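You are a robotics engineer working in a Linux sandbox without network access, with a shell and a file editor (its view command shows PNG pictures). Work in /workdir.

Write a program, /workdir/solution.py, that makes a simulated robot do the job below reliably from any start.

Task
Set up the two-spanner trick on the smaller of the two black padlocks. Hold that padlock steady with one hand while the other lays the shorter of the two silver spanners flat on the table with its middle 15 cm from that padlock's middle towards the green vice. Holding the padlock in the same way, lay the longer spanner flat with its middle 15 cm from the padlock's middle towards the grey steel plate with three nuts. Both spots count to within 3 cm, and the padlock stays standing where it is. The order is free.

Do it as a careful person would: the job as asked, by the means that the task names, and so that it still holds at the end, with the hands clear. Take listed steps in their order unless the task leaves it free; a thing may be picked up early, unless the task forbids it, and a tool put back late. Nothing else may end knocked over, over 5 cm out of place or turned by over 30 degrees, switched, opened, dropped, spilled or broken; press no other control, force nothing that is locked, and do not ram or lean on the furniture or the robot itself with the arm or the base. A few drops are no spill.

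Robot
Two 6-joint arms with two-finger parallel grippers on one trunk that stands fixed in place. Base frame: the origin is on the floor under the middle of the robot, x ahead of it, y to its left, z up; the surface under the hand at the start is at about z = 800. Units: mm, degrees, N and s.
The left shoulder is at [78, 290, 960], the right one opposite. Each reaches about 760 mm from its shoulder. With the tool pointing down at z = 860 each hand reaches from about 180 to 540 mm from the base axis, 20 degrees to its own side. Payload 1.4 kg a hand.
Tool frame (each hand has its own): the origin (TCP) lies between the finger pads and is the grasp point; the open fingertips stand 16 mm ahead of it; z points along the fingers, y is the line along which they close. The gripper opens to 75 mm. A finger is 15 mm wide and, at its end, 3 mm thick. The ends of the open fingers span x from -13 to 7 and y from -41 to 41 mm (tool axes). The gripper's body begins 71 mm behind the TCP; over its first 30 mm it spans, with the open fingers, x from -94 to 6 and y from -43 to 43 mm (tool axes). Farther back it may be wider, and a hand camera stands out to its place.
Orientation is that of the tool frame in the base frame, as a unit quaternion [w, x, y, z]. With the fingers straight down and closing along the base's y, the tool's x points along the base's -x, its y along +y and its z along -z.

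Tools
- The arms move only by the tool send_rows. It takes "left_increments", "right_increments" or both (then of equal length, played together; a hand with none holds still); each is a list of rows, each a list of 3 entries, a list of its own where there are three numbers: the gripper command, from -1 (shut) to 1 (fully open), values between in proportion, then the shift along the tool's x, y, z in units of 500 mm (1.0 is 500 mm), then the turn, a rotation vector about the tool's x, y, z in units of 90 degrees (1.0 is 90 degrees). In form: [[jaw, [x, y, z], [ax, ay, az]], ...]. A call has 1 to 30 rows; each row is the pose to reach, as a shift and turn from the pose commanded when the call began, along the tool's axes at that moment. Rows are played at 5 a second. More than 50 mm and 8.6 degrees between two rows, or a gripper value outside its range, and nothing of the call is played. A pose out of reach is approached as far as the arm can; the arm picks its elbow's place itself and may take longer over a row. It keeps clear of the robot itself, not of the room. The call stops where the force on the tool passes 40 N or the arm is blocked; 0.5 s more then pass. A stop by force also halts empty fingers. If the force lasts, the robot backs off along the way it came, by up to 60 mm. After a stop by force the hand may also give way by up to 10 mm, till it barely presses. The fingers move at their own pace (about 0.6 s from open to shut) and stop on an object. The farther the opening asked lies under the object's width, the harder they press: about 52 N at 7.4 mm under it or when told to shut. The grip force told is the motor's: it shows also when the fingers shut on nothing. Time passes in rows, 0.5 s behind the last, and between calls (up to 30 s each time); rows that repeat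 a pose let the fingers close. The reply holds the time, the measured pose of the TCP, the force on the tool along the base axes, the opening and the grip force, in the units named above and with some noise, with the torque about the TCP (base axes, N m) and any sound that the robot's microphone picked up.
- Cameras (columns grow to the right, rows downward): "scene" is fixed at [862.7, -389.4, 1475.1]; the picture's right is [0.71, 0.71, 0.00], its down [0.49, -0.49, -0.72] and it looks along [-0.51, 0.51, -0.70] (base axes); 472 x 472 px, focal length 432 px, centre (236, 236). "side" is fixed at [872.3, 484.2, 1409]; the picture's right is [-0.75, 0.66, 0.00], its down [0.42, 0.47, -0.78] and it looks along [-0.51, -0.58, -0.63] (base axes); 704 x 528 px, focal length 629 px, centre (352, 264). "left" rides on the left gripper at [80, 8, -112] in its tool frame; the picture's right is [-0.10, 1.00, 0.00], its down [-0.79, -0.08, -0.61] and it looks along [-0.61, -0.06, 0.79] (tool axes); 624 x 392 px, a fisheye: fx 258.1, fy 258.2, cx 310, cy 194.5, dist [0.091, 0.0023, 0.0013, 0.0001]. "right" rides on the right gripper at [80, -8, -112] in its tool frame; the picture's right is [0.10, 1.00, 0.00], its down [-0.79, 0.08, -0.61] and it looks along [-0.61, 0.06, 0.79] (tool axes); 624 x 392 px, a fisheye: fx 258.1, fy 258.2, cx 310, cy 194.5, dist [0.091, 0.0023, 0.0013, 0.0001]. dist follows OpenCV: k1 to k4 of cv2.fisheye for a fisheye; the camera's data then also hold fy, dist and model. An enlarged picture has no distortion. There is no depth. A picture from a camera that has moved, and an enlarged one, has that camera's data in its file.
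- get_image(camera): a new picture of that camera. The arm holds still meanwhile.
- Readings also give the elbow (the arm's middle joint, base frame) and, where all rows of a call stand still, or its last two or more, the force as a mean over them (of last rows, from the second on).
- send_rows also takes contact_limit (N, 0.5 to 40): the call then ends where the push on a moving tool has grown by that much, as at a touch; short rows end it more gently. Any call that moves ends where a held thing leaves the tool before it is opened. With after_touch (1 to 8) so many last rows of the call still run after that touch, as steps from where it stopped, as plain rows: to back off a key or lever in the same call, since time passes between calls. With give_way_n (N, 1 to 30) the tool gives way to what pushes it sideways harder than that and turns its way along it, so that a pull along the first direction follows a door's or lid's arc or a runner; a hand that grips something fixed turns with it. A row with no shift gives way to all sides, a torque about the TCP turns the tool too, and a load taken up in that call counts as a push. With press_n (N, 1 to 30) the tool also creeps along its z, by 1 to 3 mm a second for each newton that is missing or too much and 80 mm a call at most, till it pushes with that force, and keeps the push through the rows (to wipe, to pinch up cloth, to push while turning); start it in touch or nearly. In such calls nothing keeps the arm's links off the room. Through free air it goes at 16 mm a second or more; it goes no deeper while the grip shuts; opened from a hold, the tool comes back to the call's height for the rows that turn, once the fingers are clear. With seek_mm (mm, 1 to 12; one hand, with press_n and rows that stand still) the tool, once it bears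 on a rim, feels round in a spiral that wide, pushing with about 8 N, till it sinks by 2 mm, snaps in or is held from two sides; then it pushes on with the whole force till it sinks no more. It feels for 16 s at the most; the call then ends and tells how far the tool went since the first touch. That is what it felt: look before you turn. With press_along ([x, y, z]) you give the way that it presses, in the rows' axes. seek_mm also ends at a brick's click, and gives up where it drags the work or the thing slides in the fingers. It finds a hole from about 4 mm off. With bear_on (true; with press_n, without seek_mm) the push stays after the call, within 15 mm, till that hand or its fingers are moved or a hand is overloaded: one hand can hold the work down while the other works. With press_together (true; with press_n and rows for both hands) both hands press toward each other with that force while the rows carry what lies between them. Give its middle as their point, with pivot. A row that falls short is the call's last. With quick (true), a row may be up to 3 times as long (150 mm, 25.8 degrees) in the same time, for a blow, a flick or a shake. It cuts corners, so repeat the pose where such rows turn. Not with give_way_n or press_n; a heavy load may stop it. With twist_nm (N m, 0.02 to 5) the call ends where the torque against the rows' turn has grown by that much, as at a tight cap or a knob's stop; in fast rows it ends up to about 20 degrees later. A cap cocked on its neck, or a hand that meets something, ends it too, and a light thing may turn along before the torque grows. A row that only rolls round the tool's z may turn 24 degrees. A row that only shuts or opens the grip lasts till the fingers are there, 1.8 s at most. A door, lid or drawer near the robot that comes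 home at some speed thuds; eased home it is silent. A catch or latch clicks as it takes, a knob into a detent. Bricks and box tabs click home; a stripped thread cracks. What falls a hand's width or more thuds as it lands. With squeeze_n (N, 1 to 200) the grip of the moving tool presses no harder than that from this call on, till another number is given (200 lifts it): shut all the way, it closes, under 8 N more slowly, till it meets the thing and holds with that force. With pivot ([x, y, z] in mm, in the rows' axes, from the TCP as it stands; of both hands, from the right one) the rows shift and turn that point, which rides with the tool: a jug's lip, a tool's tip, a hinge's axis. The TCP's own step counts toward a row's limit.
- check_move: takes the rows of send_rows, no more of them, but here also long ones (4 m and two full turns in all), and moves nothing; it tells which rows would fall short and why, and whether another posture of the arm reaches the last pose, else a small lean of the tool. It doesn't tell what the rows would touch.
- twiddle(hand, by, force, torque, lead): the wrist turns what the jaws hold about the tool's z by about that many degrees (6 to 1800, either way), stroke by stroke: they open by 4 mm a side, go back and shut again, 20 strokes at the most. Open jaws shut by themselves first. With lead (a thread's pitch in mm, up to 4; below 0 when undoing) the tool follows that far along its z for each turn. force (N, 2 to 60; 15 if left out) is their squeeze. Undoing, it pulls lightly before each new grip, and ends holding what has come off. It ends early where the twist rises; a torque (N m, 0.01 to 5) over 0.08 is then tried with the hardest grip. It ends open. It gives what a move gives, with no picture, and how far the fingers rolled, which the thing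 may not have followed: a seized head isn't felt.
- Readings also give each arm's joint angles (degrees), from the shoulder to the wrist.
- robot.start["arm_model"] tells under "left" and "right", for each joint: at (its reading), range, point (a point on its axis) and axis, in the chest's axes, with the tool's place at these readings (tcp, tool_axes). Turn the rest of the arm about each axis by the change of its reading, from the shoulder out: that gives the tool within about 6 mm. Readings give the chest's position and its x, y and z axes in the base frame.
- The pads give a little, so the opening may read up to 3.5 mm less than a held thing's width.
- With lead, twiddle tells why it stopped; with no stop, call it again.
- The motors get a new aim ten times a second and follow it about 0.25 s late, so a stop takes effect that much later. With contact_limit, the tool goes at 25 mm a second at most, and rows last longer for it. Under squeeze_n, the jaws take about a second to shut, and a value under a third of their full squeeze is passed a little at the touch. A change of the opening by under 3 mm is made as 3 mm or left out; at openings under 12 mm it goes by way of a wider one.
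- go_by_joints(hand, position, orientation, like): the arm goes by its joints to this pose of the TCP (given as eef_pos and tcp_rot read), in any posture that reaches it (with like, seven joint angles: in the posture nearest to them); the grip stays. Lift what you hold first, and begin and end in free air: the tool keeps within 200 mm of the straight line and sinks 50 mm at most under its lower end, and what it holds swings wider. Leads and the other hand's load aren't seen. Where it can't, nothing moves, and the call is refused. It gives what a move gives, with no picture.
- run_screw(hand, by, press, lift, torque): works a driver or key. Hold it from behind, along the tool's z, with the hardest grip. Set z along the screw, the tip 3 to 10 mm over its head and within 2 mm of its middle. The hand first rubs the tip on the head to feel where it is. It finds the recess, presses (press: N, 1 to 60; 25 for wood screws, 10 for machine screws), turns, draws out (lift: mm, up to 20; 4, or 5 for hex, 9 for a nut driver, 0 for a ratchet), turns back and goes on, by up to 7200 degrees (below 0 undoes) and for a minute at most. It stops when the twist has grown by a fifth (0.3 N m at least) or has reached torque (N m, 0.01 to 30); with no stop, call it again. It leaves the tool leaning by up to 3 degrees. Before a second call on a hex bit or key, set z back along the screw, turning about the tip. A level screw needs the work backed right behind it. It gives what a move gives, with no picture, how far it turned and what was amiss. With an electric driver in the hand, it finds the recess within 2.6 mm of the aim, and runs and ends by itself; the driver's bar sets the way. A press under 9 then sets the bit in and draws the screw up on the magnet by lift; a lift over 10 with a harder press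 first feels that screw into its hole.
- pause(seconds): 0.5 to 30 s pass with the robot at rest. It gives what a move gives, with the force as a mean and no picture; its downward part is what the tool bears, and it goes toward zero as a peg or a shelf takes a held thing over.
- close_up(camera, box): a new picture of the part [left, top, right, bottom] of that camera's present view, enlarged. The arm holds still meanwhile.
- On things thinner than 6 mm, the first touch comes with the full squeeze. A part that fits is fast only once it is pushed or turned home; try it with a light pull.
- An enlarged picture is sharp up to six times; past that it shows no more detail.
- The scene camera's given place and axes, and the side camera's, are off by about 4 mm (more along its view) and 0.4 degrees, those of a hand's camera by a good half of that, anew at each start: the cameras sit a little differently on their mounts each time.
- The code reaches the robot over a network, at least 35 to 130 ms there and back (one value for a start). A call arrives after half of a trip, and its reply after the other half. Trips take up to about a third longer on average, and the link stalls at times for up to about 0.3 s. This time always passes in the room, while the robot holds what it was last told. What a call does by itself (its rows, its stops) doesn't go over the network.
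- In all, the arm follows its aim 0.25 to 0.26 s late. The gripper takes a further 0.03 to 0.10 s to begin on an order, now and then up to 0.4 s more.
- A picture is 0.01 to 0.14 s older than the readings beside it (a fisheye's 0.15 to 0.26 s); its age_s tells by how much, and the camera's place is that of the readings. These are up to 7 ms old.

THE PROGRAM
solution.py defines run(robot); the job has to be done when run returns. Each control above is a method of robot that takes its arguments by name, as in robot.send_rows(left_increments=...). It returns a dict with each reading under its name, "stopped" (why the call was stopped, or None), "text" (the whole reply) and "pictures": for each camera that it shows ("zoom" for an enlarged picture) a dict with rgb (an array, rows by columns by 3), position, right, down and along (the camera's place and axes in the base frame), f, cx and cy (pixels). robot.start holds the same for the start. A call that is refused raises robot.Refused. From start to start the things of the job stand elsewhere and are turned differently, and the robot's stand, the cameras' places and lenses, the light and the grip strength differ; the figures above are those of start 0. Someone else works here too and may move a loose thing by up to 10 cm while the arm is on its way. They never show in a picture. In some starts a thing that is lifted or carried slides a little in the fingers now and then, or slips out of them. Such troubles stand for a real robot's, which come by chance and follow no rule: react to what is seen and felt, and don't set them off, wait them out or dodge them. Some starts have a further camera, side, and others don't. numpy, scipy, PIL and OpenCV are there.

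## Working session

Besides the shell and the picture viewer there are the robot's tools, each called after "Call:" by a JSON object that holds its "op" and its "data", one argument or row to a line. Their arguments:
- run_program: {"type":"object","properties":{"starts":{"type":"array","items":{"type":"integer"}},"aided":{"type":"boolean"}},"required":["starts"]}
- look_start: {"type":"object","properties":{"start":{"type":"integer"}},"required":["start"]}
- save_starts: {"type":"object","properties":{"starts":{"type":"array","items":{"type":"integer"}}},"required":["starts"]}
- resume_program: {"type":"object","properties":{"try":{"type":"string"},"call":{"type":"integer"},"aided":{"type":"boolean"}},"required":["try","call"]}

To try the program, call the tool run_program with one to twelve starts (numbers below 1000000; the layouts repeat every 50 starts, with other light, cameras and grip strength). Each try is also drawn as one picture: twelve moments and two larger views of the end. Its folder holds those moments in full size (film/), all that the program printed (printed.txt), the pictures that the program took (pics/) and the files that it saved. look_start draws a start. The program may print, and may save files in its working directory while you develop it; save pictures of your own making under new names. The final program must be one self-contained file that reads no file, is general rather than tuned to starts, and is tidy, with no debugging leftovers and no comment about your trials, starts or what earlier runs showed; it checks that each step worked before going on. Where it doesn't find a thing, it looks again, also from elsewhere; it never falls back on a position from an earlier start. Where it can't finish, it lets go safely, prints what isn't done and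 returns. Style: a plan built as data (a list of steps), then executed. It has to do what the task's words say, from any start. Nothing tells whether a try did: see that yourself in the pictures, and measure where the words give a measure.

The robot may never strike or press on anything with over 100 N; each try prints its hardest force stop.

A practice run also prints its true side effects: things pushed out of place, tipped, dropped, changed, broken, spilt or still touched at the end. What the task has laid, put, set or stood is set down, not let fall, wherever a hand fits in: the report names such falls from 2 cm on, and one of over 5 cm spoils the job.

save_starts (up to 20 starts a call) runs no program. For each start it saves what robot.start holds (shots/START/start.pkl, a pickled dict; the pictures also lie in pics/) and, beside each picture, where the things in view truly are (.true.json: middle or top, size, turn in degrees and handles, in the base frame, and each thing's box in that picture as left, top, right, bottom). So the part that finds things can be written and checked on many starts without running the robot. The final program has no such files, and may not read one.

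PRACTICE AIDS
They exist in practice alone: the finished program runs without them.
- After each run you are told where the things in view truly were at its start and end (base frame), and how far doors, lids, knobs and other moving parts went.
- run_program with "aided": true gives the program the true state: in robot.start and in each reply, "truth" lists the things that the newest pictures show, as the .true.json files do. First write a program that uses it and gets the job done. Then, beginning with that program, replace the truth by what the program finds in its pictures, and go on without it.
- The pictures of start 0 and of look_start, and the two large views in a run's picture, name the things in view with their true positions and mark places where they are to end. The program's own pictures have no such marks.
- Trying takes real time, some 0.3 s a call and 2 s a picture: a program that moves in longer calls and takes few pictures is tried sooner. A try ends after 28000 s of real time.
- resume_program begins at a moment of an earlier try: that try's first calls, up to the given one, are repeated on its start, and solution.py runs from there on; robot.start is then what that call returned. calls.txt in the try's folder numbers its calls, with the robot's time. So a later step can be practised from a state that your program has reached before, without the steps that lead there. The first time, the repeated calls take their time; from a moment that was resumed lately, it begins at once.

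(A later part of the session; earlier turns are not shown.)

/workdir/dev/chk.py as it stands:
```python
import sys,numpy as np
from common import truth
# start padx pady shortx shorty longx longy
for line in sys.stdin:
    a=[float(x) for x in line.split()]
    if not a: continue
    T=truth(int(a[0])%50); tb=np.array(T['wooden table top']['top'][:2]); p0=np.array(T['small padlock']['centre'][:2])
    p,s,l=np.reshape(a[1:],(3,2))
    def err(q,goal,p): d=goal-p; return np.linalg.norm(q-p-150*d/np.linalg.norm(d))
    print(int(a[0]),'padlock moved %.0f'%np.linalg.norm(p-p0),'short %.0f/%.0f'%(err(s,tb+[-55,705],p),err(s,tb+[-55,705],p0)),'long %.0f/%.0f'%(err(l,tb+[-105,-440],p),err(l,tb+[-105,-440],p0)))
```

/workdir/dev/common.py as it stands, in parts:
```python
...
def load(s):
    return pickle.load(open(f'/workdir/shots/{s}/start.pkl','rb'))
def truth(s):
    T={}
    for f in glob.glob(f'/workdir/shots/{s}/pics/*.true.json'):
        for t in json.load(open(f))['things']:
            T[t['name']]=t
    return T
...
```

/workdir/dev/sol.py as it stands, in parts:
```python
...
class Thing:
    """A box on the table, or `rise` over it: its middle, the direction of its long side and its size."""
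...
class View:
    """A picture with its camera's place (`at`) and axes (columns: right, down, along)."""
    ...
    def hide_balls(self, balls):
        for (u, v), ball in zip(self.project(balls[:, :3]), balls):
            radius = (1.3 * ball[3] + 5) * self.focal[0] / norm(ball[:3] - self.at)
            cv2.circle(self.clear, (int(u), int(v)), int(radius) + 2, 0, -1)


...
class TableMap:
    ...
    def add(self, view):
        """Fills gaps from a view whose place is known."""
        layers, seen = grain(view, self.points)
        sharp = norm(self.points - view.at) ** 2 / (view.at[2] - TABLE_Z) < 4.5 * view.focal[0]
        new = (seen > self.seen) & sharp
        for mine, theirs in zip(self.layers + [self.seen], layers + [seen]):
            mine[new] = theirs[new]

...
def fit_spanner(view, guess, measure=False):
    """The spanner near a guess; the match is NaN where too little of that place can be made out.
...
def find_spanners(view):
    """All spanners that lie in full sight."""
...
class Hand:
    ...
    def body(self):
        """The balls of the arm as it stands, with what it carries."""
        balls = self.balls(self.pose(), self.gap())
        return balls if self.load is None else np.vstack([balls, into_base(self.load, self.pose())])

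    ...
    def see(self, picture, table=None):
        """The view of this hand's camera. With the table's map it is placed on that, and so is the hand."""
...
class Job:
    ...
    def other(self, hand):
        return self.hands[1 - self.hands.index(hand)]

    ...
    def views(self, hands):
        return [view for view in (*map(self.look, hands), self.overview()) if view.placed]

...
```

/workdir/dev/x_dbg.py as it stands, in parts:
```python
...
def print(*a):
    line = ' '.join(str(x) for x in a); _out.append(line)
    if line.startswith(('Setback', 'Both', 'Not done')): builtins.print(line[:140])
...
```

Call:
{"op": "run_program", "data": {
  "starts": [315,320,322,323,324,326,327,328,329,330,333,335]
}}

```text
start 315: the program ran to its end; ended at 565 s after 309 calls; force stops 0; side effects: none; picture: runs/016_start315/film.png
truly, at the start (base frame, mm): small padlock middle [605.0, -79.0, 816.0], turned -90.0 degrees; seventeen millimetre spanner middle [484.0, 168.0, 803.0], turned -90.0 degrees; wooden table top top [625.0, -150.0, 800.0], turned -90.0 degrees; nineteen millimetre spanner middle [489.0, -281.0, 804.0], turned -90.0 degrees; small padlock shackle middle [605.0, -78.0, 844.0], slid to 0.1 (shut 0.0, open 8.0); vice jaw middle [570.0, 620.0, 870.0], slid to -0.0 (shut 0.0, open 80.0); blue padlock shackle middle [582.0, 229.0, 809.0], slid to 0.1 (shut 0.0, open 9.0); vice screw bar middle [570.0, 695.0, 846.0], turned to -0.0 degrees (shut 0.0, open 200.0); blue padlock middle [612.0, 242.0, 809.0], turned -65.0 degrees; blue padlock key middle [631.0, 250.0, 809.0], turned -65.0 degrees
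truly, at the end (base frame, mm): small padlock middle [604.0, -76.0, 816.0], turned -90.0 degrees; seventeen millimetre spanner middle [613.0, 70.0, 803.0], turned -38.0 degrees; wooden table top top [625.0, -150.0, 800.0], turned -90.0 degrees; nineteen millimetre spanner middle [580.0, -228.0, 804.0], turned -130.0 degrees; blue padlock shackle middle [584.0, 228.0, 809.0], slid to 0.1 (shut 0.0, open 9.0); large lock nut middle [520.0, -505.0, 813.0], turned -90.0 degrees; blue padlock middle [613.0, 242.0, 809.0], turned -63.0 degrees; blue padlock key middle [631.0, 251.0, 809.0], turned -63.0 degrees; big padlock shackle middle [662.0, -384.0, 852.0], slid to 0.1 (shut 0.0, open 11.0); small lock nut middle [520.0, -590.0, 812.0], turned -90.0 degrees; small padlock shackle middle [604.0, -75.0, 844.0], slid to 0.1 (shut 0.0, open 8.0); big padlock middle [663.0, -385.0, 819.0], turned -82.0 degrees
truly, parts that move: small padlock shackle slides from 0 (shut) to 8 (open) mm: 0.1 at the start, 0.1 to 0.1 on the way, 0.1 at the end; vice jaw slides from 0 (shut) to 80 (open) mm: -0 at the start, -0 to -0 on the way, -0 at the end; blue padlock shackle slides from 0 (shut) to 9 (open) mm: 0.1 at the start, 0.1 to 0.1 on the way, 0.1 at the end; vice screw bar turns from 0 (shut) to 200 (open) degrees: -0 at the start, -0 to -0 on the way, -0 at the end; big padlock shackle slides from 0 (shut) to 11 (open) mm: 0.1 at the start, 0.1 to 0.1 on the way, 0.1 at the end; green padlock shackle slides from 0 (shut) to 8 (open) mm: 0.1 at the start, 0.1 to 0.1 on the way, 0.1 at the end; hasp turns from 0 (shut) to 175 (open) degrees: 0 at the start, 0 to 0 on the way, 0 at the end
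Setback: the short spanner isn't where it was
Setback: the short spanner is out of sight
Setback: the spanner slipped out of the left hand
Setback: the spanner slipped out of the left hand
Setback: the short spanner is out of sight
Both spanners lie on their spots.

start 320: the program ran to its end; ended at 268 s after 153 calls; force stops 0; side effects: none; picture: runs/016_start320/film.png
truly, at the start (base frame, mm): small padlock middle [623.0, -78.0, 816.0], turned -90.0 degrees; seventeen millimetre spanner middle [366.0, 29.0, 803.0], turned -90.0 degrees; wooden table top top [625.0, -150.0, 800.0], turned -90.0 degrees; nineteen millimetre spanner middle [423.0, -305.0, 804.0], turned -90.0 degrees; vice jaw middle [570.0, 620.0, 870.0], slid to -0.0 (shut 0.0, open 80.0); large lock nut middle [520.0, -505.0, 813.0], turned -90.0 degrees; small padlock shackle middle [623.0, -77.0, 844.0], slid to 0.1 (shut 0.0, open 8.0); blue padlock shackle middle [582.0, 229.0, 809.0], slid to 0.1 (shut 0.0, open 9.0); big padlock shackle middle [662.0, -384.0, 852.0], slid to 0.1 (shut 0.0, open 11.0); blue padlock middle [612.0, 242.0, 809.0], turned -65.0 degrees; vice screw bar middle [570.0, 695.0, 846.0], turned to -0.0 degrees (shut 0.0, open 200.0); big padlock middle [663.0, -385.0, 819.0], turned -82.0 degrees; blue padlock key middle [631.0, 250.0, 809.0], turned -65.0 degrees; small lock nut middle [520.0, -590.0, 812.0], turned -90.0 degrees
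truly, at the end (base frame, mm): small padlock middle [622.0, -78.0, 816.0], turned -90.0 degrees; seventeen millimetre spanner middle [616.0, 69.0, 803.0], turned -37.0 degrees; wooden table top top [625.0, -150.0, 800.0], turned -90.0 degrees; nineteen millimetre spanner middle [596.0, -226.0, 804.0], turned -129.0 degrees; blue padlock shackle middle [582.0, 229.0, 809.0], slid to 0.1 (shut 0.0, open 9.0); large lock nut middle [520.0, -505.0, 813.0], turned -90.0 degrees; blue padlock middle [612.0, 242.0, 809.0], turned -65.0 degrees; blue padlock key middle [631.0, 250.0, 809.0], turned -65.0 degrees; big padlock shackle middle [662.0, -384.0, 852.0], slid to 0.1 (shut 0.0, open 11.0); small lock nut middle [520.0, -590.0, 812.0], turned -90.0 degrees; big padlock middle [663.0, -385.0, 819.0], turned -82.0 degrees; small padlock shackle middle [622.0, -77.0, 844.0], slid to 0.1 (shut 0.0, open 8.0); vice jaw middle [570.0, 620.0, 870.0], slid to -0.0 (shut 0.0, open 80.0)
truly, parts that move: vice jaw slides from 0 (shut) to 80 (open) mm: -0 at the start, -0 to -0 on the way, -0 at the end; small padlock shackle slides from 0 (shut) to 8 (open) mm: 0.1 at the start, 0.1 to 0.1 on the way, 0.1 at the end; blue padlock shackle slides from 0 (shut) to 9 (open) mm: 0.1 at the start, 0.1 to 0.1 on the way, 0.1 at the end; big padlock shackle slides from 0 (shut) to 11 (open) mm: 0.1 at the start, 0.1 to 0.1 on the way, 0.1 at the end; vice screw bar turns from 0 (shut) to 200 (open) degrees: -0 at the start, -0 to -0 on the way, -0 at the end; green padlock shackle slides from 0 (shut) to 8 (open) mm: 0.1 at the start, 0.1 to 0.1 on the way, 0.1 at the end; hasp turns from 0 (shut) to 175 (open) degrees: 0 at the start, 0 to 0 on the way, 0 at the end
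Both spanners lie on their spots.

start 322: the program ran to its end; ended at 845 s after 474 calls; force stops 0; side effects: none; picture: runs/016_start322/film.png
truly, at the start (base frame, mm): small padlock middle [444.0, -96.0, 816.0], turned -90.0 degrees; seventeen millimetre spanner middle [401.0, 116.0, 803.0], turned -90.0 degrees; wooden table top top [675.0, -100.0, 800.0], turned -90.0 degrees; nineteen millimetre spanner middle [263.0, -358.0, 804.0], turned -90.0 degrees; small padlock shackle middle [444.0, -95.0, 844.0], slid to 0.1 (shut 0.0, open 8.0); large lock nut middle [570.0, -455.0, 813.0], turned -90.0 degrees; big padlock shackle middle [713.0, -334.0, 852.0], slid to 0.1 (shut 0.0, open 11.0); small lock nut middle [570.0, -540.0, 812.0], turned -90.0 degrees; big padlock middle [713.0, -335.0, 819.0], turned -82.0 degrees
truly, at the end (base frame, mm): small padlock middle [444.0, -96.0, 816.0], turned -90.0 degrees; seventeen millimetre spanner middle [401.0, 116.0, 803.0], turned -90.0 degrees; wooden table top top [675.0, -100.0, 800.0], turned -90.0 degrees; nineteen millimetre spanner middle [263.0, -358.0, 804.0], turned -90.0 degrees; small padlock shackle middle [444.0, -95.0, 844.0], slid to 0.1 (shut 0.0, open 8.0); large lock nut middle [570.0, -455.0, 813.0], turned -90.0 degrees; blue padlock shackle middle [632.0, 279.0, 809.0], slid to 0.1 (shut 0.0, open 9.0); small lock nut middle [570.0, -540.0, 812.0], turned -90.0 degrees; blue padlock middle [662.0, 292.0, 809.0], turned -65.0 degrees; blue padlock key middle [681.0, 300.0, 809.0], turned -65.0 degrees
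truly, parts that move: small padlock shackle slides from 0 (shut) to 8 (open) mm: 0.1 at the start, 0.1 to 0.1 on the way, 0.1 at the end; big padlock shackle slides from 0 (shut) to 11 (open) mm: 0.1 at the start, 0.1 to 0.1 on the way, 0.1 at the end; blue padlock shackle slides from 0 (shut) to 9 (open) mm: 0.1 at the start, 0.1 to 0.1 on the way, 0.1 at the end; vice jaw slides from 0 (shut) to 80 (open) mm: -0 at the start, -0 to -0 on the way, -0 at the end
Setback: not found: short spanner, long spanner
Setback: not found: short spanner, long spanner
Setback: not found: short spanner, long spanner
Setback: not found: short spanner, long spanner
Setback: not found: short spanner, long spanner
Setback: not found: short spanner, long spanner
Setback: not found: short spanner, long spanner
Setback: not found: short spanner, long spanner
Not done: the short spanner isn't laid on its spot, the long spanner isn't laid on its spot

start 323: the program ran to its end; ended at 254 s after 144 calls; force stops 0; side effects: none; picture: runs/016_start323/film.png
truly, at the start (base frame, mm): small padlock middle [544.0, 6.0, 816.0], turned -90.0 degrees; seventeen millimetre spanner middle [302.0, 194.0, 803.0], turned -90.0 degrees; wooden table top top [675.0, -100.0, 800.0], turned -90.0 degrees; nineteen millimetre spanner middle [406.0, -169.0, 804.0], turned -90.0 degrees; small padlock shackle middle [544.0, 7.0, 844.0], slid to 0.1 (shut 0.0, open 8.0); blue padlock shackle middle [632.0, 279.0, 809.0], slid to 0.1 (shut 0.0, open 9.0); blue padlock middle [662.0, 292.0, 809.0], turned -65.0 degrees
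truly, at the end (base frame, mm): small padlock middle [544.0, 4.0, 816.0], turned -91.0 degrees; seventeen millimetre spanner middle [560.0, 155.0, 803.0], turned -78.0 degrees; wooden table top top [675.0, -100.0, 800.0], turned -90.0 degrees; nineteen millimetre spanner middle [550.0, -150.0, 804.0], turned -106.0 degrees; large lock nut middle [570.0, -455.0, 813.0], turned -90.0 degrees; blue padlock shackle middle [632.0, 279.0, 809.0], slid to 0.1 (shut 0.0, open 9.0); small lock nut middle [570.0, -540.0, 812.0], turned -90.0 degrees; blue padlock middle [662.0, 292.0, 809.0], turned -65.0 degrees; small padlock shackle middle [544.0, 5.0, 844.0], slid to 0.1 (shut 0.0, open 8.0)
truly, parts that move: small padlock shackle slides from 0 (shut) to 8 (open) mm: 0.1 at the start, 0.1 to 0.1 on the way, 0.1 at the end; blue padlock shackle slides from 0 (shut) to 9 (open) mm: 0.1 at the start, 0.1 to 0.1 on the way, 0.1 at the end; big padlock shackle slides from 0 (shut) to 11 (open) mm: 0.1 at the start, 0.1 to 0.1 on the way, 0.1 at the end; green padlock shackle slides from 0 (shut) to 8 (open) mm: 0.1 at the start, 0.1 to 0.1 on the way, 0.1 at the end
Both spanners lie on their spots.

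start 324: the program ran to its end; ended at 330 s after 184 calls; force stops 0; side effects: none; picture: runs/016_start324/film.png
truly, at the start (base frame, mm): small padlock middle [577.0, -59.0, 816.0], turned -90.0 degrees; seventeen millimetre spanner middle [507.0, 79.0, 803.0], turned -90.0 degrees; wooden table top top [725.0, -100.0, 800.0], turned -90.0 degrees; nineteen millimetre spanner middle [458.0, -210.0, 804.0], turned -90.0 degrees; small padlock shackle middle [577.0, -58.0, 844.0], slid to 0.1 (shut 0.0, open 8.0)
truly, at the end (base frame, mm): small padlock middle [574.0, -57.0, 816.0], turned -89.0 degrees; seventeen millimetre spanner middle [601.0, 85.0, 803.0], turned -50.0 degrees; wooden table top top [725.0, -100.0, 800.0], turned -90.0 degrees; nineteen millimetre spanner middle [585.0, -208.0, 804.0], turned -134.0 degrees; small padlock shackle middle [574.0, -56.0, 844.0], slid to 0.1 (shut 0.0, open 8.0); large lock nut middle [620.0, -455.0, 813.0], turned -90.0 degrees; blue padlock shackle middle [682.0, 279.0, 809.0], slid to 0.1 (shut 0.0, open 9.0)
truly, parts that move: small padlock shackle slides from 0 (shut) to 8 (open) mm: 0.1 at the start, 0.1 to 0.1 on the way, 0.1 at the end; blue padlock shackle slides from 0 (shut) to 9 (open) mm: 0.1 at the start, 0.1 to 0.1 on the way, 0.1 at the end; big padlock shackle slides from 0 (shut) to 11 (open) mm: 0.1 at the start, 0.1 to 0.1 on the way, 0.1 at the end
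Setback: the short spanner isn't where it was
Setback: the short spanner is out of sight
Both spanners lie on their spots.

start 326: the program ran to its end; ended at 240 s after 146 calls; force stops 0; side effects: none; picture: runs/016_start326/film.png
truly, at the start (base frame, mm): small padlock middle [382.0, -72.0, 816.0], turned -90.0 degrees; seventeen millimetre spanner middle [274.0, 253.0, 803.0], turned -90.0 degrees; wooden table top top [675.0, -150.0, 800.0], turned -90.0 degrees; nineteen millimetre spanner middle [360.0, -351.0, 804.0], turned -90.0 degrees; small padlock shackle middle [382.0, -71.0, 844.0], slid to 0.1 (shut 0.0, open 8.0)
truly, at the end (base frame, mm): small padlock middle [381.0, -70.0, 816.0], turned -89.0 degrees; seventeen millimetre spanner middle [446.0, 65.0, 803.0], turned -14.0 degrees; wooden table top top [675.0, -150.0, 800.0], turned -90.0 degrees; nineteen millimetre spanner middle [434.0, -215.0, 804.0], turned -21.0 degrees; small padlock shackle middle [381.0, -69.0, 844.0], slid to 0.1 (shut 0.0, open 8.0); large lock nut middle [570.0, -505.0, 813.0], turned -90.0 degrees; blue padlock shackle middle [632.0, 229.0, 809.0], slid to 0.1 (shut 0.0, open 9.0); blue padlock middle [662.0, 242.0, 809.0], turned -65.0 degrees; small lock nut middle [570.0, -590.0, 812.0], turned -90.0 degrees
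truly, parts that move: small padlock shackle slides from 0 (shut) to 8 (open) mm: 0.1 at the start, 0.1 to 0.1 on the way, 0.1 at the end; blue padlock shackle slides from 0 (shut) to 9 (open) mm: 0.1 at the start, 0.1 to 0.1 on the way, 0.1 at the end; vice jaw slides from 0 (shut) to 80 (open) mm: -0 at the start, -0 to -0 on the way, -0 at the end; big padlock shackle slides from 0 (shut) to 11 (open) mm: 0.1 at the start, 0.1 to 0.1 on the way, 0.1 at the end
Setback: the short spanner isn't where it was
Both spanners lie on their spots.

start 327: the program ran to its end; ended at 319 s after 185 calls; force stops 0; side effects: none; picture: runs/016_start327/film.png
truly, at the start (base frame, mm): small padlock middle [643.0, -5.0, 816.0], turned -90.0 degrees; seventeen millimetre spanner middle [398.0, 148.0, 803.0], turned -90.0 degrees; wooden table top top [675.0, -100.0, 800.0], turned -90.0 degrees; nineteen millimetre spanner middle [309.0, -362.0, 804.0], turned -90.0 degrees; small padlock shackle middle [643.0, -4.0, 844.0], slid to 0.1 (shut 0.0, open 8.0); blue padlock shackle middle [632.0, 279.0, 809.0], slid to 0.1 (shut 0.0, open 9.0); blue padlock middle [662.0, 292.0, 809.0], turned -65.0 degrees
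truly, at the end (base frame, mm): small padlock middle [641.0, -3.0, 816.0], turned -90.0 degrees; seventeen millimetre spanner middle [637.0, 137.0, 803.0], turned -27.0 degrees; wooden table top top [675.0, -100.0, 800.0], turned -90.0 degrees; nineteen millimetre spanner middle [626.0, -150.0, 804.0], turned -8.0 degrees; large lock nut middle [570.0, -455.0, 813.0], turned -90.0 degrees; blue padlock shackle middle [632.0, 279.0, 809.0], slid to 0.1 (shut 0.0, open 9.0); small lock nut middle [570.0, -540.0, 812.0], turned -90.0 degrees; blue padlock middle [662.0, 292.0, 809.0], turned -65.0 degrees; blue padlock key middle [681.0, 300.0, 809.0], turned -65.0 degrees; big padlock shackle middle [713.0, -334.0, 852.0], slid to 0.1 (shut 0.0, open 11.0)
truly, parts that move: small padlock shackle slides from 0 (shut) to 8 (open) mm: 0.1 at the start, 0.1 to 0.1 on the way, 0.1 at the end; blue padlock shackle slides from 0 (shut) to 9 (open) mm: 0.1 at the start, 0.1 to 0.1 on the way, 0.1 at the end; big padlock shackle slides from 0 (shut) to 11 (open) mm: 0.1 at the start, 0.1 to 0.1 on the way, 0.1 at the end; green padlock shackle slides from 0 (shut) to 8 (open) mm: 0.1 at the start, 0.1 to 0.1 on the way, 0.1 at the end
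Both spanners lie on their spots.

start 328: the program ran to its end; ended at 322 s after 186 calls; force stops 0; side effects: none; picture: runs/016_start328/film.png
truly, at the start (base frame, mm): small padlock middle [550.0, 13.0, 816.0], turned -90.0 degrees; seventeen millimetre spanner middle [503.0, 301.0, 803.0], turned -90.0 degrees; wooden table top top [675.0, -100.0, 800.0], turned -90.0 degrees; nineteen millimetre spanner middle [338.0, -224.0, 804.0], turned -90.0 degrees; small padlock shackle middle [550.0, 14.0, 844.0], slid to 0.1 (shut 0.0, open 8.0); blue padlock shackle middle [632.0, 279.0, 809.0], slid to 0.1 (shut 0.0, open 9.0); blue padlock middle [662.0, 292.0, 809.0], turned -65.0 degrees
truly, at the end (base frame, mm): small padlock middle [549.0, 15.0, 816.0], turned -90.0 degrees; seventeen millimetre spanner middle [564.0, 159.0, 803.0], turned -75.0 degrees; wooden table top top [675.0, -100.0, 800.0], turned -90.0 degrees; nineteen millimetre spanner middle [554.0, -139.0, 804.0], turned -110.0 degrees; large lock nut middle [570.0, -455.0, 813.0], turned -90.0 degrees; blue padlock shackle middle [632.0, 279.0, 809.0], slid to 0.1 (shut 0.0, open 9.0); small lock nut middle [570.0, -540.0, 812.0], turned -90.0 degrees; blue padlock middle [662.0, 292.0, 809.0], turned -65.0 degrees; small padlock shackle middle [549.0, 15.0, 844.0], slid to 0.1 (shut 0.0, open 8.0); big padlock shackle middle [713.0, -334.0, 852.0], slid to 0.1 (shut 0.0, open 11.0); blue padlock key middle [681.0, 300.0, 809.0], turned -65.0 degrees
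truly, parts that move: small padlock shackle slides from 0 (shut) to 8 (open) mm: 0.1 at the start, 0.1 to 0.1 on the way, 0.1 at the end; blue padlock shackle slides from 0 (shut) to 9 (open) mm: 0.1 at the start, 0.1 to 0.1 on the way, 0.1 at the end; big padlock shackle slides from 0 (shut) to 11 (open) mm: 0.1 at the start, 0.1 to 0.1 on the way, 0.1 at the end; vice jaw slides from 0 (shut) to 80 (open) mm: -0 at the start, -0 to -0 on the way, -0 at the end; green padlock shackle slides from 0 (shut) to 8 (open) mm: 0.1 at the start, 0.1 to 0.1 on the way, 0.1 at the end; hasp turns from 0 (shut) to 175 (open) degrees: 0 at the start, 0 to 0 on the way, 0 at the end
Setback: the short spanner isn't where it was
Setback: the spanner slipped out of the right hand
Both spanners lie on their spots.

start 329: the program ran to its end; ended at 268 s after 148 calls; force stops 0; side effects: none; picture: runs/016_start329/film.png
truly, at the start (base frame, mm): small padlock middle [447.0, -24.0, 816.0], turned -90.0 degrees; seventeen millimetre spanner middle [292.0, 153.0, 803.0], turned -90.0 degrees; wooden table top top [625.0, -100.0, 800.0], turned -90.0 degrees; nineteen millimetre spanner middle [381.0, -164.0, 804.0], turned -90.0 degrees; small padlock shackle middle [447.0, -23.0, 844.0], slid to 0.1 (shut 0.0, open 8.0); blue padlock shackle middle [582.0, 279.0, 809.0], slid to 0.1 (shut 0.0, open 9.0); blue padlock middle [612.0, 292.0, 809.0], turned -65.0 degrees; blue padlock key middle [631.0, 300.0, 809.0], turned -65.0 degrees; large lock nut middle [520.0, -455.0, 813.0], turned -90.0 degrees; big padlock shackle middle [663.0, -334.0, 852.0], slid to 0.1 (shut 0.0, open 11.0); big padlock middle [663.0, -335.0, 819.0], turned -82.0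 degrees
truly, at the end (base frame, mm): small padlock middle [446.0, -23.0, 816.0], turned -90.0 degrees; seventeen millimetre spanner middle [474.0, 123.0, 803.0], turned -85.0 degrees; wooden table top top [625.0, -100.0, 800.0], turned -90.0 degrees; nineteen millimetre spanner middle [468.0, -174.0, 804.0], turned -104.0 degrees; large lock nut middle [520.0, -455.0, 813.0], turned -90.0 degrees; blue padlock shackle middle [582.0, 279.0, 809.0], slid to 0.1 (shut 0.0, open 9.0); small padlock shackle middle [446.0, -23.0, 844.0], slid to 0.1 (shut 0.0, open 8.0); blue padlock middle [612.0, 292.0, 809.0], turned -65.0 degrees; small lock nut middle [520.0, -540.0, 812.0], turned -90.0 degrees; blue padlock key middle [631.0, 300.0, 809.0], turned -65.0 degrees; big padlock shackle middle [663.0, -334.0, 852.0], slid to 0.1 (shut 0.0, open 11.0); big padlock middle [663.0, -335.0, 819.0], turned -82.0 degrees; wing nut middle [520.0, -625.0, 818.0], turned -90.0 degrees
truly, parts that move: small padlock shackle slides from 0 (shut) to 8 (open) mm: 0.1 at the start, 0.1 to 0.1 on the way, 0.1 at the end; blue padlock shackle slides from 0 (shut) to 9 (open) mm: 0.1 at the start, 0.1 to 0.1 on the way, 0.1 at the end; big padlock shackle slides from 0 (shut) to 11 (open) mm: 0.1 at the start, 0.1 to 0.1 on the way, 0.1 at the end
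Both spanners lie on their spots.

start 330: the program ran to its end; ended at 287 s after 169 calls; force stops 0; side effects: none; picture: runs/016_start330/film.png
truly, at the start (base frame, mm): small padlock middle [415.0, -193.0, 816.0], turned -90.0 degrees; seventeen millimetre spanner middle [308.0, -16.0, 803.0], turned -90.0 degrees; wooden table top top [675.0, -150.0, 800.0], turned -90.0 degrees; nineteen millimetre spanner middle [328.0, -420.0, 804.0], turned -90.0 degrees; small padlock shackle middle [415.0, -192.0, 844.0], slid to 0.1 (shut 0.0, open 8.0); large lock nut middle [570.0, -505.0, 813.0], turned -90.0 degrees; small lock nut middle [570.0, -590.0, 812.0], turned -90.0 degrees
truly, at the end (base frame, mm): small padlock middle [416.0, -193.0, 816.0], turned -88.0 degrees; seventeen millimetre spanner middle [453.0, -46.0, 803.0], turned -93.0 degrees; wooden table top top [675.0, -150.0, 800.0], turned -90.0 degrees; nineteen millimetre spanner middle [470.0, -335.0, 804.0], turned -27.0 degrees; small padlock shackle middle [416.0, -193.0, 844.0], slid to 0.1 (shut 0.0, open 8.0); large lock nut middle [570.0, -505.0, 813.0], turned -90.0 degrees; blue padlock shackle middle [632.0, 229.0, 809.0], slid to 0.1 (shut 0.0, open 9.0); blue padlock middle [662.0, 242.0, 809.0], turned -65.0 degrees
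truly, parts that move: small padlock shackle slides from 0 (shut) to 8 (open) mm: 0.1 at the start, 0.1 to 0.1 on the way, 0.1 at the end; blue padlock shackle slides from 0 (shut) to 9 (open) mm: 0.1 at the start, 0.1 to 0.1 on the way, 0.1 at the end; vice jaw slides from 0 (shut) to 80 (open) mm: -0 at the start, -0 to -0 on the way, -0 at the end; big padlock shackle slides from 0 (shut) to 11 (open) mm: 0.1 at the start, 0.1 to 0.1 on the way, 0.1 at the end
Setback: the long spanner isn't where it was
Setback: the spanner slipped out of the right hand
Both spanners lie on their spots.

start 333: the program ran to its end; ended at 251 s after 138 calls; force stops 0; side effects: none; picture: runs/016_start333/film.png
truly, at the start (base frame, mm): small padlock middle [505.0, 34.0, 816.0], turned -90.0 degrees; seventeen millimetre spanner middle [376.0, 145.0, 803.0], turned -90.0 degrees; wooden table top top [675.0, -100.0, 800.0], turned -90.0 degrees; nineteen millimetre spanner middle [394.0, -162.0, 804.0], turned -90.0 degrees; small padlock shackle middle [505.0, 35.0, 844.0], slid to 0.1 (shut 0.0, open 8.0); blue padlock shackle middle [632.0, 279.0, 809.0], slid to 0.1 (shut 0.0, open 9.0); blue padlock middle [662.0, 292.0, 809.0], turned -65.0 degrees
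truly, at the end (base frame, mm): small padlock middle [505.0, 34.0, 816.0], turned -90.0 degrees; seventeen millimetre spanner middle [540.0, 180.0, 803.0], turned -90.0 degrees; wooden table top top [675.0, -100.0, 800.0], turned -90.0 degrees; nineteen millimetre spanner middle [519.0, -119.0, 804.0], turned -106.0 degrees; large lock nut middle [570.0, -455.0, 813.0], turned -90.0 degrees; small padlock shackle middle [505.0, 34.0, 844.0], slid to 0.1 (shut 0.0, open 8.0); blue padlock shackle middle [632.0, 279.0, 809.0], slid to 0.1 (shut 0.0, open 9.0); small lock nut middle [570.0, -540.0, 812.0], turned -90.0 degrees; blue padlock middle [662.0, 292.0, 809.0], turned -65.0 degrees
truly, parts that move: small padlock shackle slides from 0 (shut) to 8 (open) mm: 0.1 at the start, 0.1 to 0.1 on the way, 0.1 at the end; blue padlock shackle slides from 0 (shut) to 9 (open) mm: 0.1 at the start, 0.1 to 0.1 on the way, 0.1 at the end; big padlock shackle slides from 0 (shut) to 11 (open) mm: 0.1 at the start, 0.1 to 0.1 on the way, 0.1 at the end; green padlock shackle slides from 0 (shut) to 8 (open) mm: 0.1 at the start, 0.1 to 0.1 on the way, 0.1 at the end
Both spanners lie on their spots.

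start 335: the program ran to its end; ended at 264 s after 153 calls; force stops 0; side effects: none; picture: runs/016_start335/film.png
truly, at the start (base frame, mm): small padlock middle [505.0, -12.0, 816.0], turned -90.0 degrees; seventeen millimetre spanner middle [374.0, 25.0, 803.0], turned -90.0 degrees; wooden table top top [675.0, -150.0, 800.0], turned -90.0 degrees; nineteen millimetre spanner middle [321.0, -313.0, 804.0], turned -90.0 degrees; small padlock shackle middle [505.0, -11.0, 844.0], slid to 0.1 (shut 0.0, open 8.0); vice jaw middle [620.0, 620.0, 870.0], slid to -0.0 (shut 0.0, open 80.0); blue padlock shackle middle [632.0, 229.0, 809.0], slid to 0.1 (shut 0.0, open 9.0)
truly, at the end (base frame, mm): small padlock middle [503.0, -12.0, 816.0], turned -90.0 degrees; seventeen millimetre spanner middle [533.0, 134.0, 803.0], turned -87.0 degrees; wooden table top top [675.0, -150.0, 800.0], turned -90.0 degrees; nineteen millimetre spanner middle [525.0, -161.0, 804.0], turned -101.0 degrees; small padlock shackle middle [503.0, -11.0, 844.0], slid to 0.1 (shut 0.0, open 8.0); large lock nut middle [570.0, -505.0, 813.0], turned -90.0 degrees; blue padlock shackle middle [632.0, 229.0, 809.0], slid to 0.1 (shut 0.0, open 9.0); blue padlock middle [662.0, 242.0, 809.0], turned -65.0 degrees
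truly, parts that move: small padlock shackle slides from 0 (shut) to 8 (open) mm: 0.1 at the start, 0.1 to 0.1 on the way, 0.1 at the end; vice jaw slides from 0 (shut) to 80 (open) mm: -0 at the start, -0 to -0 on the way, -0 at the end; blue padlock shackle slides from 0 (shut) to 9 (open) mm: 0.1 at the start, 0.1 to 0.1 on the way, 0.1 at the end; big padlock shackle slides from 0 (shut) to 11 (open) mm: 0.1 at the start, 0.1 to 0.1 on the way, 0.1 at the end; green padlock shackle slides from 0 (shut) to 8 (open) mm: 0.1 at the start, 0.1 to 0.1 on the way, 0.1 at the end
Both spanners lie on their spots.
```

```bash
cd /workdir/dev && python3 chk.py <<'E'
315 604 -76 613 70 580 -228
320 622 -78 616 69 596 -226
323 544 4 560 155 550 -150
324 574 -57 601 85 585 -208
326 381 -70 446 65 434 -215
327 641 -3 637 137 626 -150
328 549 15 564 159 554 -139
329 446 -23 474 123 468 -174
330 416 -193 453 -46 470 -335
333 505 34 540 180 519 -119
335 503 -12 533 134 525 -161
E
ls ../runs/016_start322/pics | head -40; head -20 ../runs/016_start322/dbg.txt | cut -c1-200; cat t_pics.py
```

```text
315 padlock moved 3 short 17/16 long 4/1
320 padlock moved 1 short 7/6 long 3/3
323 padlock moved 2 short 4/3 long 4/6
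324 padlock moved 4 short 8/6 long 4/5
326 padlock moved 2 short 13/11 long 4/2
327 padlock moved 3 short 10/8 long 5/5
328 padlock moved 2 short 6/5 long 4/3
329 padlock moved 1 short 2/2 long 3/1
330 padlock moved 1 short 3/3 long 2/2
333 padlock moved 0 short 5/5 long 5/5
335 padlock moved 2 short 1/2 long 5/3
000_left.json
000_left.png
000_right.json
000_right.png
000_scene.json
000_scene.png
000_side.json
000_side.png
007_left.json
007_left.png
010_right.json
010_right.png
011_scene.json
011_scene.png
012_zoom.json
012_zoom.png
013_zoom.json
013_zoom.png
014_zoom.json
014_zoom.png
015_zoom.json
015_zoom.png
017_zoom.json
017_zoom.png
018_zoom.json
018_zoom.png
026_left.json
026_left.png
028_right.json
028_right.png
029_scene.json
029_scene.png
030_zoom.json
030_zoom.png
031_zoom.json
031_zoom.png
032_zoom.json
032_zoom.png
033_zoom.json
033_zoom.png
      settle left [ 0.7  0.4  0.3  0.  -0.5  0.2]
      settle right [-0.1 -0.2 -0.1 -0.2 -0.2 -0.1]
[10s #6]    look left True [-1.6  1.1  2.7] [-12.2  15.9   8.5] at [ 287.4  303.3 1013.7   -0.2    4.9   -2. ]
[12s #8]    look right True [ 0.6 -3.8  1. ] [-7.7  3.3  5.4] at [ 290.5 -302.9 1010.3    0.1    5.    -0.6]
    zoom left [441.5 -84.7] (445,-84 y-72 35x14 m0.90) 35.1 (624, 624, 3)
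    zoom left [628.3 294.6] (649,312 y-78 37x14 m0.76) 36.6 (624, 624, 3)
    zoom left [ 718.  -331.1] (713,-326 y-87 45x18 m0.99) 45.1 (624, 624, 3)
    zoom right [441.1 -87.3] (444,-90 y67 32x13 m0.75) 32.0 (624, 624, 3)
    zoom right [641.7 278.9] (653,306 y-45 31x12 m0.64) 31.4 (624, 624, 3)
    zoom scene [440.9 -99.5] (440,-87 y-88 35x14 m0.93) 34.7 (472, 472, 3)
      settle left [ 0.8  0.6  1.  -0.1 -0.  -0.1]
      settle right [ 0.9  0.5  0.3  0.1 -0.   0.1]
[31s #21]    look left True [-2.3  1.4  2.1] [-11.1  18.2   7.2] at [ 392.   302.8 1059.8    4.2   24.7   -0.8]
[33s #23]    look right True [ 0.4 -3.5  1.2] [-7.7  4.  10.3] at [ 390.9 -298.9 1065.3   -4.7   24.9   -0.1]
    zoom left [637.2 294.4] (650,311 y-76 39x15 m0.80) 38.5 (624, 624, 3)
    zoom left [ 746.8 -452.5] (773,-478 y16 11x4 m0.75) 11.1 (624, 624, 3)
    zoom left [907.7 384.3] (924,390 y19 -0x-0 m0.00) -0.0 (624, 624, 3)
    zoom right [633.3 287.8] (654,309 y-14 30x12 m0.73) 29.6 (624, 624, 3)
      settle left [ 0.4  0.2  0.2 -0.  -0.1  0.1]
      settle right [ 0.   1.1 -0.1  0.2  0.  -0. ]
import pickle,sys,numpy as np,cv2
L=pickle.load(open(f'/workdir/runs/{sys.argv[1]}/log.pkl','rb'))
ims=[]
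for i in map(int,sys.argv[2:]):
    p=list(L[i][2]['pictures'].values())[0]; im=np.zeros((392,624,3),np.uint8); a=p['rgb']
    if a.shape[0]!=392: a=cv2.resize(a,(int(a.shape[1]*392/a.shape[0]),392))
    im[:,:a.shape[1]]=a; cv2.putText(im,str(i),(5,20),0,0.7,(255,255,255),2); ims.append(im)
while len(ims)%3: ims.append(0*ims[0])
cv2.imwrite('o.jpg',np.vstack([np.hstack(ims[k:k+3]) for k in range(0,len(ims),3)])[:,:,::-1])
```

View /workdir/runs/016_start322/film.png

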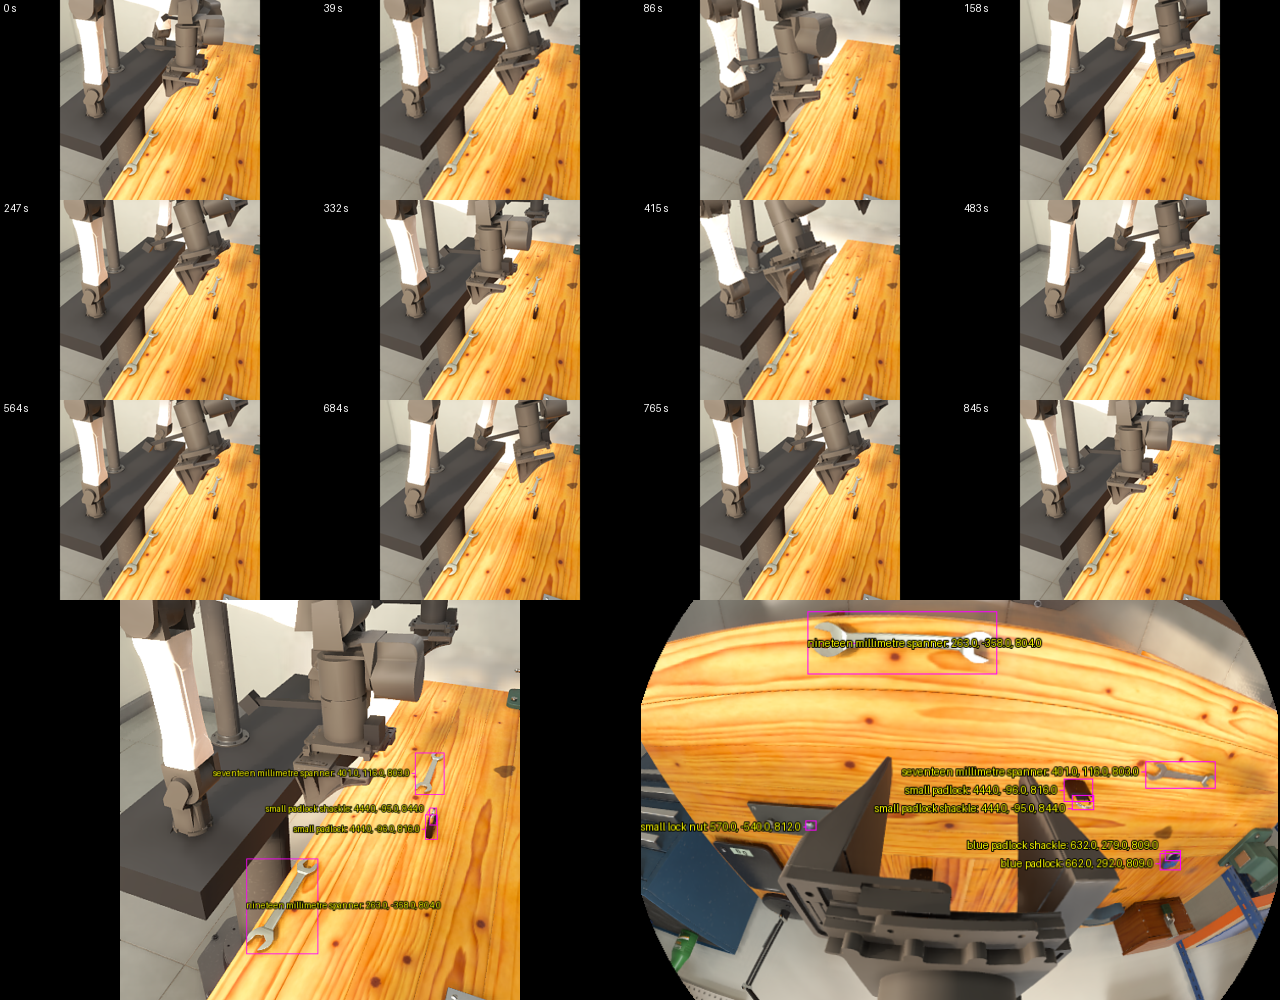

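```bash
cd /workdir/dev && cat > t_sp.py <<'E'
from common import *
from sol import *
import sys,os
class R: 
    def __init__(s,d): s.start=d
run=sys.argv[1]; n=int(sys.argv[2])
s=int(run.split('start')[1]); T=truth(s%50); tb=np.array(T['wooden table top']['top'][:2])
log=pickle.load(open(f'../runs/{run}/log.pkl','rb')); j=Job(R(log[0][2])); views=[]
for i,(name,kw,r) in enumerate(log[1:n+1],1):
    if name!='close_up': j.readings.update(r)
    if name=='get_image':
        c=kw['camera']
        if c=='scene':
            v=View(r['pictures'][c]); [v.hide_balls(h.body()) for h in j.hands]
        else:
            h=j.hands[c=='right']; v=h.see(r['pictures'][c],j.table); v.hide_balls(j.other(h).body())
        if v.placed: views.append(v); j.table.add(v)
        f=lambda t:f"({t.xy[0]:.0f},{t.xy[1]:.0f} y{t.yaw:.0f} {t.length:.0f} m{t.match:.2f})"
        t=T['nineteen millimetre spanner']
        print(i,c,v.placed,[f(t) for t in find_spanners(v)],'forced',f(fit_spanner(v,Thing(np.array(t['centre'][:2]),90,190,38,8),True)),flush=True)
pickle.dump((tb,T,views),open(f'views/{run}.pkl','wb'))
E
python3 t_sp.py 016_start322 62; python3 t_pics.py 016_start322 8 9 23 24 
```

```text
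6 left True [] forced (254,-349 y85 195 mnan)
8 right True [] forced (258,-353 y89 205 mnan)
9 scene True ['(398,133 y89 179 m0.88)'] forced (258,-353 y89 205 mnan)
21 left True [] forced (270,-374 y-90 174 mnan)
23 right True [] forced (270,-374 y-90 174 mnan)
24 scene True ['(398,133 y89 177 m0.79)'] forced (258,-353 y89 205 mnan)
34 left True ['(398,132 y89 178 m0.93)'] forced (265,-344 y-87 171 mnan)
36 right True ['(398,131 y90 171 m0.71)'] forced (270,-374 y-90 174 mnan)
37 scene True ['(398,133 y89 178 m0.84)'] forced (258,-353 y89 204 mnan)
45 left True ['(397,132 y89 177 m0.91)'] forced (256,-350 y87 187 mnan)
47 right True [] forced (258,-353 y89 206 mnan)
48 scene True ['(398,133 y89 180 m0.88)'] forced (258,-353 y90 206 mnan)
56 left True [] forced (270,-374 y-90 174 mnan)
58 right True [] forced (270,-374 y-90 174 mnan)
59 scene True ['(398,133 y89 178 m0.85)'] forced (258,-353 y90 206 mnan)
```

View /workdir/dev/o.jpg

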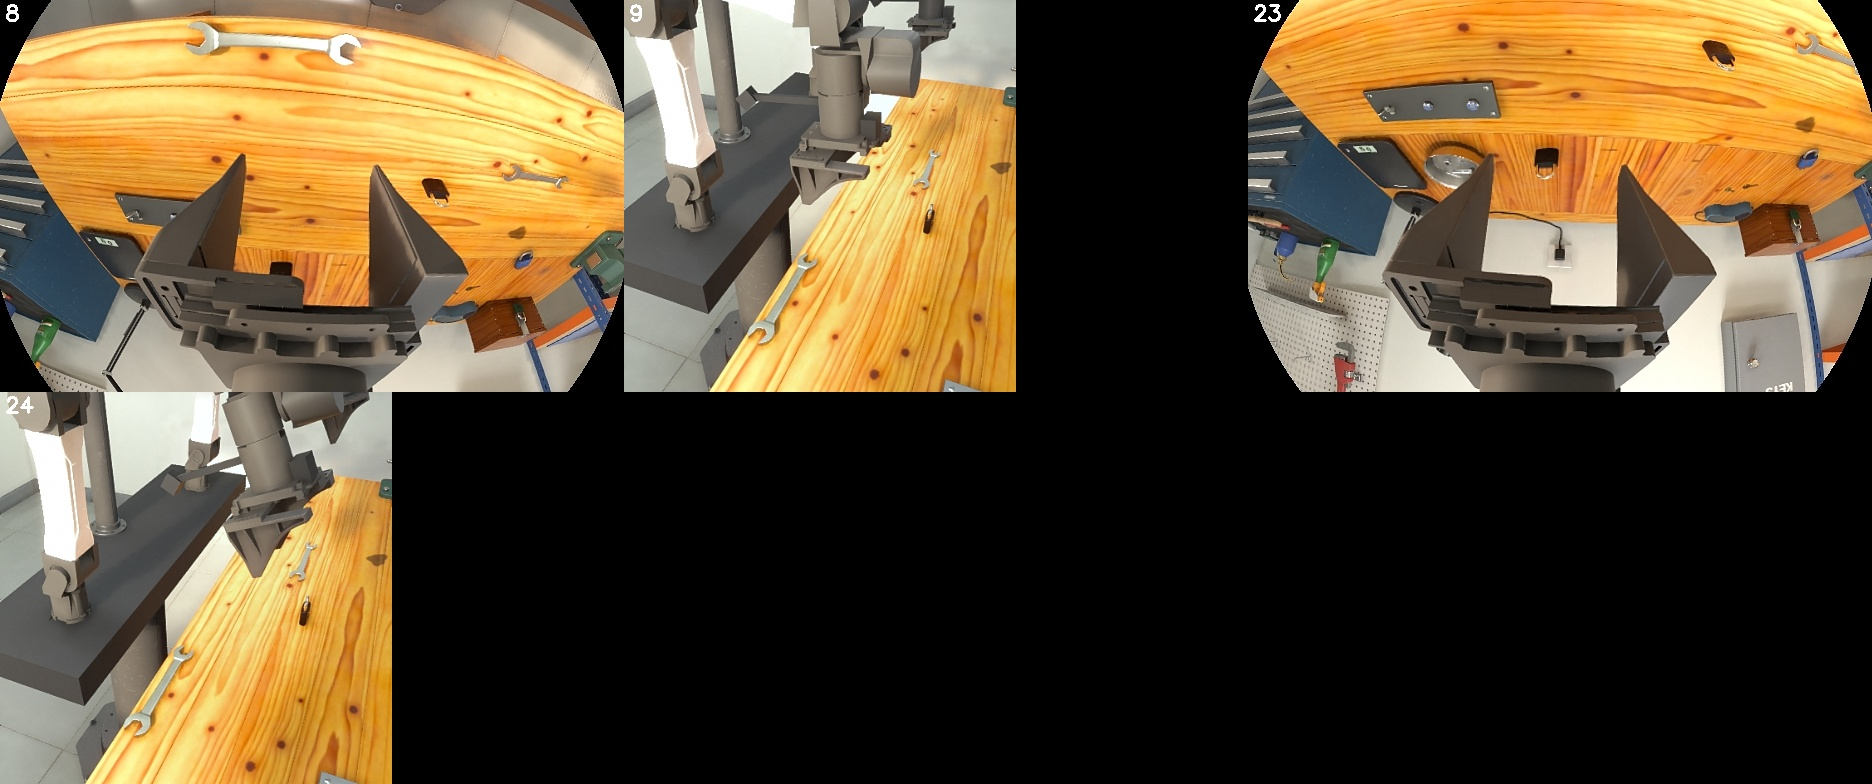

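```bash
cd /workdir/dev && grep zoom ../runs/016_start322/dbg.txt | grep -E '\[4[34]' | head -12; python3 t_pics.py 016_start322 10 12 13 15 16 ; ls sights | head -5; ls sights | wc -l; cat t_sv2.py | head -40; cat t_black.py | head -40
```

```text
    zoom left [441.5 -84.7] (445,-84 y-72 35x14 m0.90) 35.1 (624, 624, 3)
    zoom right [441.1 -87.3] (444,-90 y67 32x13 m0.75) 32.0 (624, 624, 3)
    zoom scene [440.9 -99.5] (440,-87 y-88 35x14 m0.93) 34.7 (472, 472, 3)
    zoom left [440.9 -84.2] (446,-81 y-54 27x11 m0.90) 26.8 (624, 624, 3)
    zoom right [441.5 -86.6] (468,-64 y83 19x7 m0.64) 18.6 (624, 624, 3)
    zoom scene [440.9 -99.5] (440,-87 y-88 35x14 m0.93) 34.8 (472, 472, 3)
    zoom left [440.8 -84.7] (446,-77 y-54 19x8 m0.94) 19.2 (624, 624, 3)
    zoom right [441.6 -87.4] (467,-65 y84 17x7 m0.72) 16.6 (624, 624, 3)
    zoom left [441.  -84.3] (446,-80 y-54 26x10 m0.91) 26.3 (624, 624, 3)
    zoom right [441.4 -86.3] (444,-90 y66 32x13 m0.74) 32.1 (624, 624, 3)
    zoom scene [440.9 -99.5] (440,-87 y-88 35x14 m0.93) 34.7 (472, 472, 3)
    zoom left [440.9 -85.4] (446,-81 y-54 27x11 m0.90) 26.7 (624, 624, 3)
013_start68.pkl
013_start75.pkl
013_start82.pkl
013_start96.pkl
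014_start102.pkl
12
import pickle,cv2,numpy as np
rows=[]
for s in (2,12):
    L=pickle.load(open(f'/workdir/runs/007_start{s}/log.pkl','rb')); ims=[L[0][1]['pictures']['left']['rgb']]
    for t,r,c in L:
        if t in('pic:left','pic:right') and len(ims)<3: ims.append(r['pictures'][t[4:]]['rgb'])
    rows.append(np.hstack(ims))
cv2.imwrite('o.jpg',np.vstack(rows)[:,:,::-1])
import pickle,glob,sys,os
import sol
from sol import *
np.set_printoptions(precision=1,suppress=True,linewidth=200)
if not os.path.exists('pad_set.pkl'):
    S=[]
    for f in sorted(glob.glob('sights/*.pkl')):
        run=os.path.basename(f)[:-4]; L=pickle.load(open(f'../runs/{run}/log.pkl','rb')); nz=0
        for name,i,at,axes,clear,guess,free,res in pickle.load(open(f,'rb')):
            if name!='fit_padlock': continue
            zoom=L[i][0]=='close_up'
            if zoom and i>45: continue
            if '105' in run and 190<i<400: continue
            S.append((run[9:],i,zoom,list(L[i][2]['pictures'].values())[0],at,axes,clear,guess,free))
    pickle.dump(S,open('pad_set.pkl','wb'))
S=pickle.load(open('pad_set.pkl','rb'))
def views():
    for run,i,zoom,pic,at,axes,clear,guess,free in S:
        v=View(pic); v.at,v.axes=at,axes; v.clear=np.unpackbits(clear)[:v.clear.size].reshape(v.clear.shape).astype(np.float32)
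        yield run,i,zoom,v,Thing(**guess),free
if __name__=='__main__':
    rows={'zoom':[],'false':[],'hover':[],'close':[]}
    for run,i,zoom,v,g,free in views():
        f=fit_padlock(v,g,*free); err=norm(on_table(g.xy)-on_table(f.xy,f.rise))
        k=('zoom' if f.match>0.85 and 33<f.length<50 else 'false') if zoom else 'close' if 'rise' in free else 'hover'
        rows[k].append((int(run),i,err,f.length,f.match,f.rise))
    for k,a in rows.items():
        a=np.array(a); print(k,len(a),'err',np.percentile(a[:,2],[50,90,100]),'match',np.percentile(a[:,4],[0,10,50,100]).round(2).tolist())
        if k=='zoom': print('  lengths',np.sort(a[:,3]))
        if k=='hover': print('  lengths',np.percentile(a[:,3],[0,10,50,90,100]))
        if k=='close': print('  rise',np.percentile(a[:,5],[0,10,50,90,100])); print(a[np.argsort(-a[:,2])[:6]].round(2).tolist())
        if k=='false': print(a[np.argsort(-a[:,4])[:3]].round(2).tolist())Traceback (most recent call last):
  File "/workdir/dev/t_pics.py", line 5, in <module>
    p=list(L[i][2]['pictures'].values())[0]; im=np.zeros((392,624,3),np.uint8); a=p['rgb']
      ~~~~~~~~~~~~~~~~~~~~~~~~~~~~~~~~~~^^^
IndexError: list index out of range
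```

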